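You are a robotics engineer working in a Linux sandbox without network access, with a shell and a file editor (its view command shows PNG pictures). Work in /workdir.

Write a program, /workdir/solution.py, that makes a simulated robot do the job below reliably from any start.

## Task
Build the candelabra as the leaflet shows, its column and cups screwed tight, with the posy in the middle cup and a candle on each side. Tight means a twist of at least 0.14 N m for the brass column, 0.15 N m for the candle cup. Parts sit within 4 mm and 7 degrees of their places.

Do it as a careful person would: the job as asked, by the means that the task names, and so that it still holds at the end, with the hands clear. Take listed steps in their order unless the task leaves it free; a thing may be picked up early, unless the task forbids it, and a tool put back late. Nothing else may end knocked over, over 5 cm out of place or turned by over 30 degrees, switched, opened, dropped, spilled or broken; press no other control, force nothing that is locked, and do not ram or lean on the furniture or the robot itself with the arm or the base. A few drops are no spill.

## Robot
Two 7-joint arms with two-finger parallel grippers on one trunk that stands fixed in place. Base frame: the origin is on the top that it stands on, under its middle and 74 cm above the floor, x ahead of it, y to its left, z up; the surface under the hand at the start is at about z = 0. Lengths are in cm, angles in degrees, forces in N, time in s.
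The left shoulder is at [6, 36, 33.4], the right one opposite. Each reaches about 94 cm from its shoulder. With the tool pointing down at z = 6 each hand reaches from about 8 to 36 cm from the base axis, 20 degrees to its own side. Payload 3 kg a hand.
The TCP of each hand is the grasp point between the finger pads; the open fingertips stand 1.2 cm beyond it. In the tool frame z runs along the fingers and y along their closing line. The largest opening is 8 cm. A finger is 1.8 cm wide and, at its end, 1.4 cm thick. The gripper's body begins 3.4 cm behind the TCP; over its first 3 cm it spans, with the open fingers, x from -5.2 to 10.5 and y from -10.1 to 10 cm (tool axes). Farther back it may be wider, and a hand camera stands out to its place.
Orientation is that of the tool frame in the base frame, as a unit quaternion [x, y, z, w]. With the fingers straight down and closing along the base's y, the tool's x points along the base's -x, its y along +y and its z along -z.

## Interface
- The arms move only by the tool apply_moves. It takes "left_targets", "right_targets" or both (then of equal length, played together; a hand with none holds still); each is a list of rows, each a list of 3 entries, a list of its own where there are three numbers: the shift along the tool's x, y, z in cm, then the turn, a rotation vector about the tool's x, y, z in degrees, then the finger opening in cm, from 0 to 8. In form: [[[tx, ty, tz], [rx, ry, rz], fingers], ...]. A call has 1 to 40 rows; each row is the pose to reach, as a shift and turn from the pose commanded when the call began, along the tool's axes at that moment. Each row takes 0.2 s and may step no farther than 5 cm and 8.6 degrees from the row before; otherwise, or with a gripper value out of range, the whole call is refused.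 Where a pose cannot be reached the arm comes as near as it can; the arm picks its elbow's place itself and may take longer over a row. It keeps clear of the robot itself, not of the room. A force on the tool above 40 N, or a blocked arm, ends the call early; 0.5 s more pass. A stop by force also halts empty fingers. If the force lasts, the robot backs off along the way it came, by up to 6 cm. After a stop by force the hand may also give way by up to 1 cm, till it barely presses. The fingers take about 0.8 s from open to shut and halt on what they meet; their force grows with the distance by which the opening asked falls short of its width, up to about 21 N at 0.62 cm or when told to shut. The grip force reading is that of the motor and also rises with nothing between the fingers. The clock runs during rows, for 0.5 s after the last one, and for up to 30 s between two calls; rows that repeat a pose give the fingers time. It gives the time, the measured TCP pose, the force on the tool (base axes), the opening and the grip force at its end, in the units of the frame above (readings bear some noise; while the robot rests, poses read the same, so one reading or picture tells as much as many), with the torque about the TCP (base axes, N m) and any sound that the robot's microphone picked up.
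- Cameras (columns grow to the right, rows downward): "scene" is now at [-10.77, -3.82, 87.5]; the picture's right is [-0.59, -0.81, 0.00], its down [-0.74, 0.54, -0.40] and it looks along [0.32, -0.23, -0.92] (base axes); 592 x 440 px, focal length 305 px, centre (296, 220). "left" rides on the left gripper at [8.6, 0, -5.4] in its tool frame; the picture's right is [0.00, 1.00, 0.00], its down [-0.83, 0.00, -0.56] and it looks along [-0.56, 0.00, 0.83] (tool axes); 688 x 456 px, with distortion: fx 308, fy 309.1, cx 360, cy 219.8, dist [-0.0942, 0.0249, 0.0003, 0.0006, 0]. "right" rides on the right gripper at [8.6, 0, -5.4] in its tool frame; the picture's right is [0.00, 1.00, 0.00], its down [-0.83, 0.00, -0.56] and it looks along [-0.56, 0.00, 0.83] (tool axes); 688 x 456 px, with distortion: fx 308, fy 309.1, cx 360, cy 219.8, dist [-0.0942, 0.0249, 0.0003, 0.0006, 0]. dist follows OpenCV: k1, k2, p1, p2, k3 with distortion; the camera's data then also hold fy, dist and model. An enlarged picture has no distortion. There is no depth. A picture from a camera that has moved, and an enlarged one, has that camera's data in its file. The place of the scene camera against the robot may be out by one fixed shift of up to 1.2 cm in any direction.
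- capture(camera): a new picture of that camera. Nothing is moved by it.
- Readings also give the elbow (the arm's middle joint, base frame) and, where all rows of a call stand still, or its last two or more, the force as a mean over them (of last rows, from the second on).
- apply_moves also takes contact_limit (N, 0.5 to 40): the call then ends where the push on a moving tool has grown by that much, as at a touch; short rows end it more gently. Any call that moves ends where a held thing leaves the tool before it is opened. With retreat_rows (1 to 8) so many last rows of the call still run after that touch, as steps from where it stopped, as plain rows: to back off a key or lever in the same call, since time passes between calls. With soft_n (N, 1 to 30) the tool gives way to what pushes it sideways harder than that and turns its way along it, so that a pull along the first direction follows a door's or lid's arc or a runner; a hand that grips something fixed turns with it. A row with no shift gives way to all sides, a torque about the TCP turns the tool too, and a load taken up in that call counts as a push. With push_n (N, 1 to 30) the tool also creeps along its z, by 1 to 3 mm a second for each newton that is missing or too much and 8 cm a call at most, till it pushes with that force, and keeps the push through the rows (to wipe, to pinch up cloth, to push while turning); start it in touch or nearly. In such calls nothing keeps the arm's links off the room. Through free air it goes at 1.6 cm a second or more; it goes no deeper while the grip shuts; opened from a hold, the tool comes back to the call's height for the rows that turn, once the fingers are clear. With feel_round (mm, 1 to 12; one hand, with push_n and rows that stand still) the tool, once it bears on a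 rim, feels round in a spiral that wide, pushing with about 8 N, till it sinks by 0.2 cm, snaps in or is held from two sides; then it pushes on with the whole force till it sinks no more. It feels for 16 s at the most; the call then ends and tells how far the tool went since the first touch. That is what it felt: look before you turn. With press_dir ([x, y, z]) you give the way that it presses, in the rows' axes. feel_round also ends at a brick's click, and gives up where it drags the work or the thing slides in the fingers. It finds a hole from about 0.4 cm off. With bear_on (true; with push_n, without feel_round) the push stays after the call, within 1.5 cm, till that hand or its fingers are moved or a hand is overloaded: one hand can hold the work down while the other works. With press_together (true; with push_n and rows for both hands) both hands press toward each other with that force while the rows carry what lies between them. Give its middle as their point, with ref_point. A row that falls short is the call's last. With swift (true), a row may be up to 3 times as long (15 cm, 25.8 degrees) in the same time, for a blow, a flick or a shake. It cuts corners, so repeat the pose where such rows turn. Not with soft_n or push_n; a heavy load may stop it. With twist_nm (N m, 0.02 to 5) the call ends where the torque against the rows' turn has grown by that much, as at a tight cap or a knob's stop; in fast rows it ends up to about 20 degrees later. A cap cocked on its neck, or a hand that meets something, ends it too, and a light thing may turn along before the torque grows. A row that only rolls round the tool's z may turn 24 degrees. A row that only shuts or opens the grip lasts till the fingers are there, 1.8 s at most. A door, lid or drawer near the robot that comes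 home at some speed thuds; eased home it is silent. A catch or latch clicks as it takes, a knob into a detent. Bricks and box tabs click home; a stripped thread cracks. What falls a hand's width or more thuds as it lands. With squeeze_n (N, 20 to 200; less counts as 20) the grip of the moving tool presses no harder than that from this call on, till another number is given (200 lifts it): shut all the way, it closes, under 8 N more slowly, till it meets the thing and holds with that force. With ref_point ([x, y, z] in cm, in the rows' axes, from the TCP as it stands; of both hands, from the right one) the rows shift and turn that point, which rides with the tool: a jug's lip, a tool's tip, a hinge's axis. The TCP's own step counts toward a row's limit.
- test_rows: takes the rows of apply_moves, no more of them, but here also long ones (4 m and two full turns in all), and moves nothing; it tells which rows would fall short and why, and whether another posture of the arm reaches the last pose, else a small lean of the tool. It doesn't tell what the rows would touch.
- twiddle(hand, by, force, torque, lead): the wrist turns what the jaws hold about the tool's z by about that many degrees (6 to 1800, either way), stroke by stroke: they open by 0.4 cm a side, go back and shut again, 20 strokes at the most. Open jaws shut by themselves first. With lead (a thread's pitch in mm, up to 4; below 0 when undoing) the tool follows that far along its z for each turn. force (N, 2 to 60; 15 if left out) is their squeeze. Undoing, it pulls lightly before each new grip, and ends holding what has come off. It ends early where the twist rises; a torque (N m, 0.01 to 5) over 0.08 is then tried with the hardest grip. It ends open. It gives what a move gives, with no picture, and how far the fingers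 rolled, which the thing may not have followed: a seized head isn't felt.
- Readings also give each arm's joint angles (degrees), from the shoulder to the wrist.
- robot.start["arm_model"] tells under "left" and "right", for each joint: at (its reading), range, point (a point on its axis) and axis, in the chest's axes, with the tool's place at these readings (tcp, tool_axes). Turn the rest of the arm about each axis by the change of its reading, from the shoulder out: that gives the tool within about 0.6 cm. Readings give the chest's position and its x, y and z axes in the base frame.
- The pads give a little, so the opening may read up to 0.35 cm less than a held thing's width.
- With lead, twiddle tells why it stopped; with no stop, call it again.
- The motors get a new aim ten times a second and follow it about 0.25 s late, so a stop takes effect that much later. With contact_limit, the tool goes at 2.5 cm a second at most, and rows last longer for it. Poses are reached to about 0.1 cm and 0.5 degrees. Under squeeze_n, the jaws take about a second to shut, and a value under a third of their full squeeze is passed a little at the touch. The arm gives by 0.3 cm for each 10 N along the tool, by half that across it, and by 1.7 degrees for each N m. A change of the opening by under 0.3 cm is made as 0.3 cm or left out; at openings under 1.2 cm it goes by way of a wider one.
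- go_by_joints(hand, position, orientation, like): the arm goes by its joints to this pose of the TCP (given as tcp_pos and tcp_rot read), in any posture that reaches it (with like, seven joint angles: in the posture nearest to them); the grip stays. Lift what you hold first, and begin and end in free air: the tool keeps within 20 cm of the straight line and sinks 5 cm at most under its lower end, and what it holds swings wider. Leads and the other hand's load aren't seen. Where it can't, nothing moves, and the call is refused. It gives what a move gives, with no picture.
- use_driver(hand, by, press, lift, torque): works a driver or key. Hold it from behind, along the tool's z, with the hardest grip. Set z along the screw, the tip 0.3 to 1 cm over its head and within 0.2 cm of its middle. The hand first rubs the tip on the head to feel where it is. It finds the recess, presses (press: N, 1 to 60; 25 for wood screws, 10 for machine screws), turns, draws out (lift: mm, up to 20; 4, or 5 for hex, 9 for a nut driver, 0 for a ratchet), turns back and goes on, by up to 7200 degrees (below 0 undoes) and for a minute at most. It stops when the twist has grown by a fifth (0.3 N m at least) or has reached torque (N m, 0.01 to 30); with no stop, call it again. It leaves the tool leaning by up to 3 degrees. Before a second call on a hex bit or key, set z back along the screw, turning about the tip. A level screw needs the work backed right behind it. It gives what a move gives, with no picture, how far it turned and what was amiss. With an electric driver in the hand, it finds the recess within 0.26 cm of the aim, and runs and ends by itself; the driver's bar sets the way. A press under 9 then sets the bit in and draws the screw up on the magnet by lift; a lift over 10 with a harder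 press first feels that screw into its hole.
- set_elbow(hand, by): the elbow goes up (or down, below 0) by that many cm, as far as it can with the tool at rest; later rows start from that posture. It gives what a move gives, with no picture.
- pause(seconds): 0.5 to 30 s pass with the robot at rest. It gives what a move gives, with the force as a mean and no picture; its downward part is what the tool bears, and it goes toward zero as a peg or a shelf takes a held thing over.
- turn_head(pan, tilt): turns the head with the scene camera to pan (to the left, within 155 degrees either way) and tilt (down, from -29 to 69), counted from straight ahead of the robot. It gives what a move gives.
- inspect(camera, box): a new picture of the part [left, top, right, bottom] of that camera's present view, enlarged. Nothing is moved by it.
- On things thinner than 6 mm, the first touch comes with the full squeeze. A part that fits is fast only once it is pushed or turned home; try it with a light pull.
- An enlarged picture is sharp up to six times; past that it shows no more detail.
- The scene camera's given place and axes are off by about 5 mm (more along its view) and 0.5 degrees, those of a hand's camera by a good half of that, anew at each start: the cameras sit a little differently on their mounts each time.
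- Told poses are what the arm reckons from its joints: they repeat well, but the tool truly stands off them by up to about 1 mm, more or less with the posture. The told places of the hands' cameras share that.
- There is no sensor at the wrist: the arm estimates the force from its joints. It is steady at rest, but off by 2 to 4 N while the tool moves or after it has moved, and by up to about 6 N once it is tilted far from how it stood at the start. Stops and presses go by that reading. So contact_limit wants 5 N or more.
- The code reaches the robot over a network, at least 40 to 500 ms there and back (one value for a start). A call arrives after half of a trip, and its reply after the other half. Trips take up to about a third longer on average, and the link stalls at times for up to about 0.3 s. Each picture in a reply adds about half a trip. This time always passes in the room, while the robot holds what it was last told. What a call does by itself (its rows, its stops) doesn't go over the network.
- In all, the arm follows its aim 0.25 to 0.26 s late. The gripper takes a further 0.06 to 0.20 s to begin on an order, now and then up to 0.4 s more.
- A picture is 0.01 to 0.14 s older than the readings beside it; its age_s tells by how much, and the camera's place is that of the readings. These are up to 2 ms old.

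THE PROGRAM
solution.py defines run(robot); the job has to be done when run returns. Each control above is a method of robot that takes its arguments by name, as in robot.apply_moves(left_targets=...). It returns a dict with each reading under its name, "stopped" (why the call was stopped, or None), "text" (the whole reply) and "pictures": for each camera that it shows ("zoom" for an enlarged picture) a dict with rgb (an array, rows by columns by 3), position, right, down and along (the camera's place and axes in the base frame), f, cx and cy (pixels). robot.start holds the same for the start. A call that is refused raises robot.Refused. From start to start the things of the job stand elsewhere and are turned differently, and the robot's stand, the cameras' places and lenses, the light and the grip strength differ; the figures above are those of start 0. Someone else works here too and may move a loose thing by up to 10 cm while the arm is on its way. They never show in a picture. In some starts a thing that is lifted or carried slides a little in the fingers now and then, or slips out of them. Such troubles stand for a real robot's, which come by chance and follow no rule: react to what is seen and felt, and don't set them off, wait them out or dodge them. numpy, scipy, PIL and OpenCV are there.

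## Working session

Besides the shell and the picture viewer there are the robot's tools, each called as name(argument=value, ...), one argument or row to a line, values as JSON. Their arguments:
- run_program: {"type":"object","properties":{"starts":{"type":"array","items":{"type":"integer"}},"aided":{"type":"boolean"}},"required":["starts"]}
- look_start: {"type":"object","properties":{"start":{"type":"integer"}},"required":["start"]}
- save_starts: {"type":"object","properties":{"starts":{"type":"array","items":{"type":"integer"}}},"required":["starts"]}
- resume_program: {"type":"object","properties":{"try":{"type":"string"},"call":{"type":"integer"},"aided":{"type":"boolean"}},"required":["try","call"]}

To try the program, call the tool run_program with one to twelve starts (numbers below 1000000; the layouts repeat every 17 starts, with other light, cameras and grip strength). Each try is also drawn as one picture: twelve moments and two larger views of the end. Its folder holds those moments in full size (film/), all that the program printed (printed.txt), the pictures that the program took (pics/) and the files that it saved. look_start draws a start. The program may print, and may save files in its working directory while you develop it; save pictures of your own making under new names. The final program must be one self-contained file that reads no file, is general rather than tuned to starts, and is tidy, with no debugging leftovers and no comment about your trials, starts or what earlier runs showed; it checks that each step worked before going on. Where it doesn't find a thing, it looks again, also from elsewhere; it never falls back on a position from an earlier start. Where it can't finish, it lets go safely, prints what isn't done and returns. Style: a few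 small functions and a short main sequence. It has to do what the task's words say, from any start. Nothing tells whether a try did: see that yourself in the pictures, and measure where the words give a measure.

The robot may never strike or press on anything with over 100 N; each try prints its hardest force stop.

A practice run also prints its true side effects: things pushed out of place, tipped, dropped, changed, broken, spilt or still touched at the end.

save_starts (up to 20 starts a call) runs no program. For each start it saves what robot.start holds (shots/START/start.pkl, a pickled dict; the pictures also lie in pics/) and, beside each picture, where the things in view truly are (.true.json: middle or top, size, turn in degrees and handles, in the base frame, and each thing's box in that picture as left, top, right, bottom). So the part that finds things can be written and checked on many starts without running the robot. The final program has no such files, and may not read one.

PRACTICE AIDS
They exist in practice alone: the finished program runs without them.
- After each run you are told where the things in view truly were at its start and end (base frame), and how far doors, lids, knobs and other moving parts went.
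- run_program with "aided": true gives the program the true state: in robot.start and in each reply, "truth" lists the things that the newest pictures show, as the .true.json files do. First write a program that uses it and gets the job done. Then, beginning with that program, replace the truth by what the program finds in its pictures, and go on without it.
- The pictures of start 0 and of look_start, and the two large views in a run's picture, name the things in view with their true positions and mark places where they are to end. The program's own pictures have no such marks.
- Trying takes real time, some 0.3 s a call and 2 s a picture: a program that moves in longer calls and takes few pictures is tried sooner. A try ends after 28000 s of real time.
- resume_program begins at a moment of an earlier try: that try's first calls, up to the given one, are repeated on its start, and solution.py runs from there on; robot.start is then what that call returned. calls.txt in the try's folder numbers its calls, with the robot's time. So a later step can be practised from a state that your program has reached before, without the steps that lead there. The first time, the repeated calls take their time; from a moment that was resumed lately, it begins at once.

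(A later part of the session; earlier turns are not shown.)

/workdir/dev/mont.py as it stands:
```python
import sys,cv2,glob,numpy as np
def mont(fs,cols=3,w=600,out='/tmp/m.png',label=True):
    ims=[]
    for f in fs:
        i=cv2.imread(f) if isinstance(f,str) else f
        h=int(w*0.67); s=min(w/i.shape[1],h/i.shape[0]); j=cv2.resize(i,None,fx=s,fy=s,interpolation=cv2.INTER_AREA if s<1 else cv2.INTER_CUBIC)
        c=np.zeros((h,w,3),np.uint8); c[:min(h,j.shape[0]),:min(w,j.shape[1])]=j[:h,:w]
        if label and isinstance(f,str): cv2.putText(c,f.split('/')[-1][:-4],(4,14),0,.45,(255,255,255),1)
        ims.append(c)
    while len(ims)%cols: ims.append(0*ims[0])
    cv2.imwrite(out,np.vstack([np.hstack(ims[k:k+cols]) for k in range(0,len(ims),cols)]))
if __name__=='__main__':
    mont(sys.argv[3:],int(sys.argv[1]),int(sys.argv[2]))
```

```bash
cd /workdir; grep -l twiddle runs/*/calls.txt
```

```text
runs/012_start13/calls.txt
runs/013_start13/calls.txt
runs/014_start13/calls.txt
runs/015_start13/calls.txt
runs/016_start13/calls.txt
runs/017_start13/calls.txt
runs/018_start13/calls.txt
runs/019_start13/calls.txt
runs/020_start13/calls.txt
runs/023_start13/calls.txt
runs/024_start13/calls.txt
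```

```bash
cd /workdir && for r in 13 12; do grep -a "stroke\|MOVE cup" runs/035_start$r/trace.txt | awk '/MOVE/{print substr($0,1,90); n=0; next} {n++; if(n>13) print}' | sed 's/  */ /g; s/stroke //; s/twist //' | tail -n +14 | head -42; done; head -c 1500 runs/035_start13/calls.txt
```

```text
[ 600] MOVE cup [39.8 21.8 1.7] left lean 0 z2.5 -> -8.8 cost 4.7 cpu 136
[ 724] 90 0.04 F [-0.4 0.2 0.3] [17.1 -6.69 13.53] 2.5
[ 730] 90 0.07 F [-2.5 -0.3 0.8] [17.06 -6.63 13.52] 2.7
[ 736] 40 -0.07 F [ 0.6 -1.4 0.7] [17.07 -6.61 13.45] 2.6
[ 742] 14 0.36 F [-1.2 3.4 3.1] [16.96 -6.62 13.48] 2.8
[ 748] 14 0.37 F [-1.3 3.6 3.7] [16.8 -6.33 13.37] 2.8
[ 754] 14 0.16 F [2.3 2.4 1.8] [16.78 -6.25 13.33] 2.6
[ 759] 15 0.11 F [0.6 0.4 0.3] [16.55 -5.8 13.42] 2.7
[ 764] 14 -0.21 F [ 1.1 -2. -0.5] [16.39 -5.44 13.44] 2.5
[ 769] 14 0.15 F [2.4 2.5 2.7] [16.39 -5.45 13.38] 2.8
[ 774] 2 -0.16 F [ 0.9 -1.9 -0.6] [16.3 -5.1 13.3] 2.4
[ 779] 14 0.1 F [2.4 4.1 0.6] [16.2 -4.9 13.4] 2.6
[ 784] 71 -0.04 F [-1.9 -0.6 1.6] [16.22 -4.63 13.39] 2.3
[ 792] 15 0.0 F [-0.4 -0.3 0.2] [16.21 -3.61 13.72] 5.4
[ 847] MOVE cup [34.8 16.6 1.7] right lean 0 z2.5 -> 8.8 cost 4.8 cpu 154
[ 977] 90 -0.01 F [ 0.3 -0.2 -0.1] [33.15 -4.86 13.84] 0.2
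[ 982] 90 0.08 F [-0.2 -1. 0.4] [33.17 -4.86 13.85] 0.3
[ 988] 20 -0.11 F [1.1 1.6 0.2] [33.17 -4.88 13.79] 0.1
[ 994] 14 0.25 F [-1.5 -3. 1.4] [33.18 -4.67 13.79] 1.7
[ 1000] 14 0.07 F [-1.7 -0.1 0.8] [32.99 -4.81 13.49] 2.1
[ 1004] 6 -0.2 F [-0.4 1.7 0.8] [33. -5.35 13.78] 0.1
[ 1010] 14 0.16 F [ 0. -3.1 2.3] [33. -5.29 13.82] 0.1
[ 1015] 62 0.01 F [0.1 0.1 0.4] [32.86 -5.34 13.67] 1.5
[ 1022] 15 -0.04 F [-0.7 0.8 -0.5] [32.06 -6.86 13.37] 4.8
[ 1030] 90 0.06 F [ 1.9 1.2 10. ] [31.22 -7.35 12.73] 5.7
[ 1037] 6 -0.16 F [1.1 0.6 4.9] [31.65 -8.52 12.18] 9.1
[ 1087] MOVE cup [ 7.4 22.5 1.7] right lean -30 z2.3 -> ('station', array([ 29.8, -34.5, 
[ 1144] MOVE cup [ 29.5 -34.5 1.7] left lean 0 z2.5 -> 0.0 cost 8.7 cpu 191
[ 1297] 90 -0.04 F [-0.2 -0.1 -0.1] [27.39 -1.1 13.84] 0.3
[ 1303] 90 0.12 F [0.1 0.9 0.2] [27.39 -1.12 13.77] 0.4
[ 1308] 4 -0.1 F [-0.3 -1.2 0.1] [27.39 -1.1 13.76] 0.3
[ 1313] 14 0.28 F [ 3.2 0.7 -0.4] [27.4 -1.12 13.78] 0.3
[ 1319] 14 0.19 F [0.5 0.8 0. ] [27.39 -1.13 13.78] 0.4
[ 1324] 14 0.15 F [ 0.3 0. -0.4] [27.44 -1.18 13.77] 0.4
[ 1329] 14 0.2 F [ 0.6 0.1 -0.1] [27.52 -1.16 13.77] 0.4
[ 1334] 15 0.19 F [-0.1 2.6 0.2] [27.42 -1.15 13.77] 0.5
[ 725] 90 0.0 F [0. 0. 0.9] [29.86 -7.7 13.55] 2.3
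[ 731] 90 -0.09 F [-0.5 0.1 -0.4] [29.84 -7.72 13.46] 2.5
[ 736] 20 -0.02 F [0.3 0.2 0. ] [29.89 -7.77 13.48] 2.4
[ 741] 15 0.17 F [ 1.1 -1.9 2. ] [29.87 -7.82 13.36] 2.8
[ 746] 20 -0.16 F [-0.1 3. 0.2] [29.86 -7.84 13.34] 2.8
[ 752] 14 0.26 F [-3.1 -1.8 2.2] [29.8 -7.89 13.4 ] 2.7
[ 757] 14 0.21 F [-3.9 0.1 0.2] [29.58 -8.19 13.43] 2.3
[ 763] 14 0.31 F [-4.4 -1.4 1.8] [29.36 -8.46 13.44] 2.4
[ 765] MOVE cup [37.1 6. 1.7] right lean 0 z2.5 -> 8.8 cost 5.0 cpu 146
[ 891] 90 0.02 F [ 0.5 -0.2 0.4] [15.17 2.42 13.85] 0.3
[ 897] 90 0.29 F [ 2.2 1.9 -0.1] [15.15 2.42 13.83] 0.3
[ 902] 15 0.33 F [1.1 3.7 0.2] [15.15 2.41 13.84] 0.3
[ 907] 15 -0.11 F [-1.7 2.7 1.3] [15.42 2.67 13.79] 0.5
[ 914] 15 0.13 F [-2.1 4.1 1.8] [15.83 3.05 13.8 ] 0.7
[ 918] 15 -0.28 F [-1.9 -2.8 1.3] [16.08 3.31 13.71] 1.0
[ 923] 14 0.3 F [2.8 0.8 0.4] [16.28 3.46 13.79] 0.3
[ 928] 15 0.14 F [1. 2.5 1.9] [16.7 3.79 13.75] 0.3
[ 932] 3 0.0 F [-0.4 0.3 0. ] [17.05 4.04 13.67] 1.0
[ 938] 15 0.36 F [1.6 3.9 1.1] [17.31 4.26 13.82] 0.3
[ 944] 15 0.3 F [1.7 4.6 2.3] [17.89 4.57 13.75] 0.5
[ 950] 15 0.17 F [0.5 3.8 2.4] [18.26 4.7 13.58] 1.3
[ 955] 15 0.05 F [-0.4 3. 2.5] [18.87 4.94 13.71] 0.8
[ 960] 3 -0.11 F [-2.2 1. -0.4] [19.4 5.23 13.75] 0.8
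[ 965] 15 0.07 F [ 1.1 -0.3 2.5] [19.57 5.27 13.81] 0.2
[ 970] 15 -0.12 F [-1.6 -0.3 0.8] [19.92 5.36 13.76] 0.4
[ 975] 15 0.22 F [ 1.4 -0.7 1.2] [19.92 5.43 13.8 ] 0.3
[ 980] 15 0.38 F [ 2.1 -1.1 0.9] [20.25 5.49 13.74] 0.3
[ 986] 15 0.07 F [ 1.7 1.5 -0.6] [20.73 5.6 13.8 ] 0.6
[ 991] 14 0.11 F [ 2.9 -0.2 1. ] [21.1 5.64 13.73] 0.4
[ 996] 9 -0.09 F [-0.7 -0.1 0.4] [21.75 5.75 13.81] 0.4
[ 1001] 15 0.35 F [3.9 0.4 2.1] [21.86 5.7 13.72] 0.7
[ 1006] 15 0.37 F [ 3.2 -0.4 2.7] [22.32 5.68 13.82] 0.2
[ 1011] 15 0.2 F [ 2. -0.5 0.6] [22.81 5.63 13.8 ] 0.3
[ 1014] MOVE cup [38.3 20.2 2.5] right lean 0 z2.5 -> 0.0 cost 8.3 cpu 155
[ 1152] 90 -0.01 F [-0.2 -0.6 -0.1] [22.24 -3.11 13.9 ] 0.5
[ 1159] 90 0.16 F [-0.5 0.5 0.6] [22.24 -3.12 13.81] 0.5
[ 1166] 90 0.19 F [-0.1 2.9 0.8] [22.22 -3.12 13.79] 0.4
[ 1172] 14 0.37 F [-3.9 -0.5 3.6] [22.19 -3.05 13.79] 0.7
[ 1177] 14 0.39 F [-2.7 -2.3 2.5] [22.13 -3. 13.84] 0.7
1 1.4 s apply_moves
2 1.4 s capture
3 1.6 s inspect
4 1.7 s inspect
5 3.1 s apply_moves
6 3.1 s capture
7 3.2 s inspect
8 3.3 s inspect
9 5.4 s go_by_joints
10 7.3 s go_by_joints
11 9.2 s go_by_joints
12 11.2 s go_by_joints
13 13.3 s go_by_joints
14 14.0 s apply_moves
15 14.8 s apply_moves
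16 17.2 s go_by_joints
17 19.6 s go_by_joints
18 21.9 s go_by_joints
19 22.0 s capture
20 24.4 s go_by_joints
21 26.7 s go_by_joints
22 28.9 s go_by_joints
23 29.0 s capture
24 30.5 s go_by_joints
25 31.8 s go_by_joints
26 31.9 s capture
27 33.7 s go_by_joints
28 33.8 s capture
29 35.6 s go_by_joints
30 35.7 s capture
31 37.6 s go_by_joints
32 39.5 s go_by_joints
33 41.5 s go_by_joints
34 43.4 s go_by_joints
35 45.4 s go_by_joints
36 45.4 s capture
37 47.8 s go_by_joints
38 50.1 s go_by_joints
39 52.4 s go_by_joints
40 52.4 s capture
41 53.9 s go_by_joints
42 55.2 s go_by_joints
43 55.3 s capture
44 57.2 s go_by_joints
45 57.2 s capture
46 59.0 s go_by_joints
47 59.0 s capture
48 90.8 s go_by_joints
49 92.8 s go_by_joints
50 94.8 s go_by_joints
51 97.0 s go_by_joints
52 99.0 s go_by_joints
53 100.2 s apply_moves
54 100.2 s inspect
55 110.5 s go_by_joints
56 112.5 s go_by_joints
57 114.3 s go_by_joints
58 116.3 s go_by_joints
59 118.6 s go_by_joints
60 120.4 s go_by_joints
61 122.1 s go_by_joints
62 123.8 s go_by_joints
63 125.5 s go_by_joints
64 127.3 s go_by_joints
65 128.5 s apply_moves
66 128.5 s inspect
67 129.8 s apply_moves
68 133.0 s apply_moves
69 134.0 s apply_moves
70 134.7 s appl
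```

View /workdir/runs/035_start0/film.png

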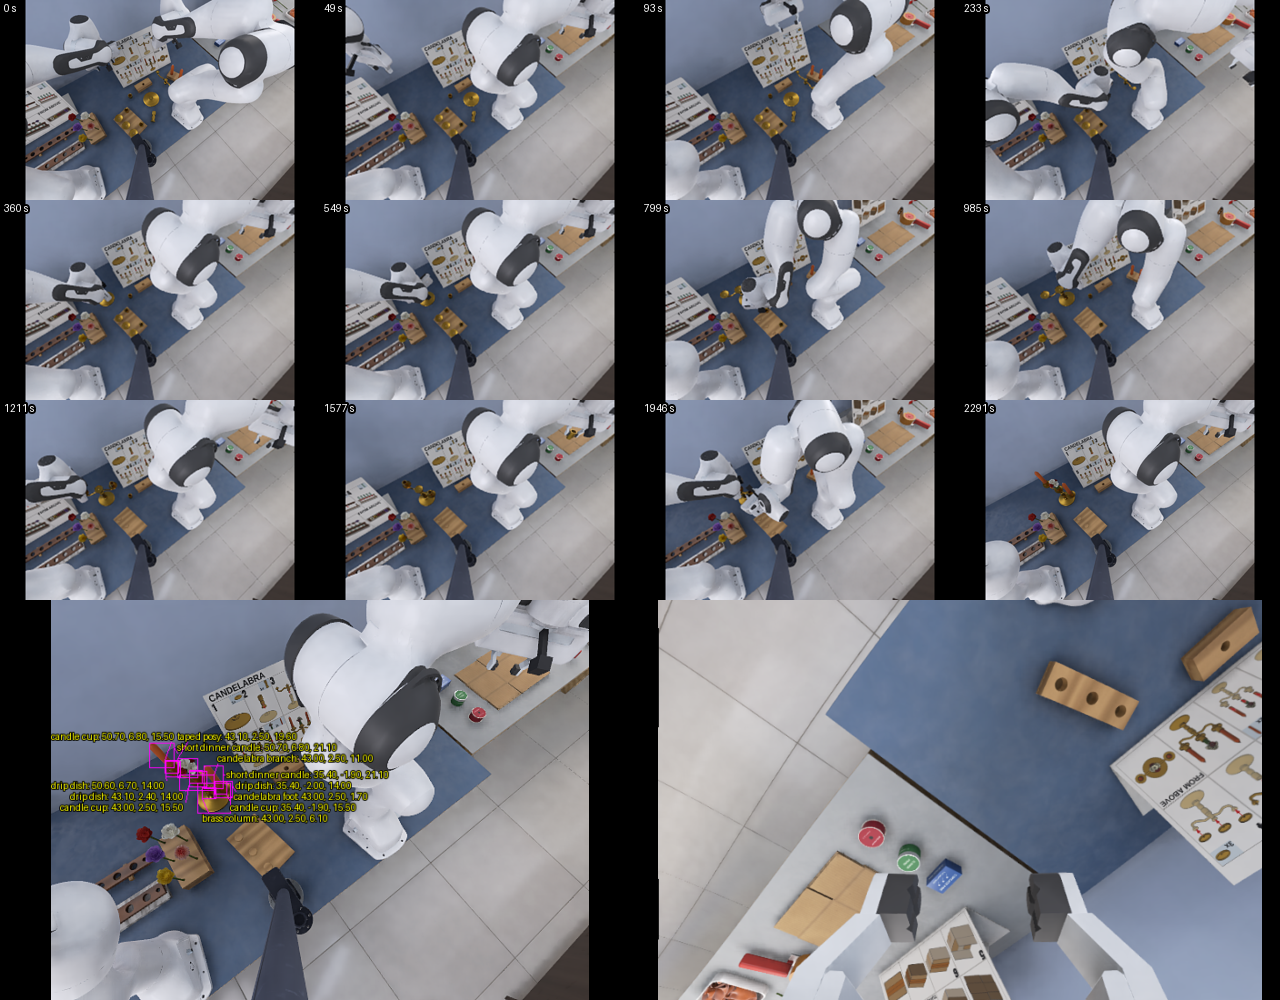

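```bash
cd /workdir && ls runs/035_start13/f1[3-6]*.jpg runs/035_start12/f12[2-9]*.jpg | tr '\n' ' '; python3 dev/mont.py 3 460 runs/035_start13/f1419_load_candle.jpg runs/035_start13/f1523_load_candle.jpg runs/035_start13/f1614_load_candle.jpg runs/035_start13/f1373_load_posy.jpg runs/035_start12/f122[56]_load_posy.jpg runs/035_start12/f128[89]_support_cup.jpg
```

```text
runs/035_start12/f1226_load_posy.jpg runs/035_start12/f1226_support_cup.jpg runs/035_start12/f1236_sight_posy.jpg runs/035_start12/f1247_look_candle.jpg runs/035_start12/f1258_load_candle.jpg runs/035_start12/f1258_support_cup.jpg runs/035_start12/f1269_sight_candle.jpg runs/035_start12/f1273_look_candle.jpg runs/035_start12/f1289_load_candle.jpg runs/035_start12/f1289_support_cup.jpg runs/035_start13/f1349_look_posy.jpg runs/035_start13/f1372_load_posy.jpg runs/035_start13/f1372_support_cup.jpg runs/035_start13/f1390_sight_posy.jpg runs/035_start13/f1405_look_candle.jpg runs/035_start13/f1419_load_candle.jpg runs/035_start13/f1419_support_cup.jpg runs/035_start13/f1448_support_cup.jpg runs/035_start13/f1523_load_candle.jpg runs/035_start13/f1523_support_cup.jpg runs/035_start13/f1535_sight_candle.jpg runs/035_start13/f1601_look_candle.jpg runs/035_start13/f1613_load_candle.jpg runs/035_start13/f1613_support_cup.jpg runs/035_start13/f1625_sight_candle.jpg runs/035_start13/f1650_look_candle.jpg [ WARN:0@0.033] global loadsave.cpp:275 findDecoder imread_('runs/035_start13/f1614_load_candle.jpg'): can't open/read file: check file path/integrity
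Traceback (most recent call last):
  File "/workdir/dev/mont.py", line 13, in <module>
    mont(sys.argv[3:],int(sys.argv[1]),int(sys.argv[2]))
    ~~~~^^^^^^^^^^^^^^^^^^^^^^^^^^^^^^^^^^^^^^^^^^^^^^^^
  File "/workdir/dev/mont.py", line 6, in mont
    h=int(w*0.67); s=min(w/i.shape[1],h/i.shape[0]); j=cv2.resize(i,None,fx=s,fy=s,interpolation=cv2.INTER_AREA if s<1 else cv2.INTER_CUBIC)
                           ^^^^^^^
AttributeError: 'NoneType' object has no attribute 'shape'
```

```bash
cd /workdir && ls runs/035_start0/film/ | tr '\n' ' '; ./py - <<'EOF'
import cv2,glob,numpy as np
fs=sorted(glob.glob('/workdir/runs/035_start0/film/*'))[:12]
ims=[cv2.resize(cv2.imread(f)[130:330,0:240],None,fx=1.4,fy=1.4) for f in fs]
cv2.imwrite('/tmp/m2.png',np.vstack([np.hstack(ims[i:i+4]) for i in (0,4,8)]))
EOF
python3 dev/mont.py 3 460 runs/035_start13/f1419_load_candle.jpg runs/035_start13/f1523_load_candle.jpg runs/035_start13/f1613_load_candle.jpg runs/035_start13/f1372_load_posy.jpg runs/035_start12/f1226_load_posy.jpg runs/035_start12/f1289_support_cup.jpg
```

```text
00_0s.png 01_49s.png 02_93s.png 03_233s.png 04_360s.png 05_549s.png 06_799s.png 07_985s.png 08_1211s.png 09_1577s.png 10_1946s.png 11_2291s.png 
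```

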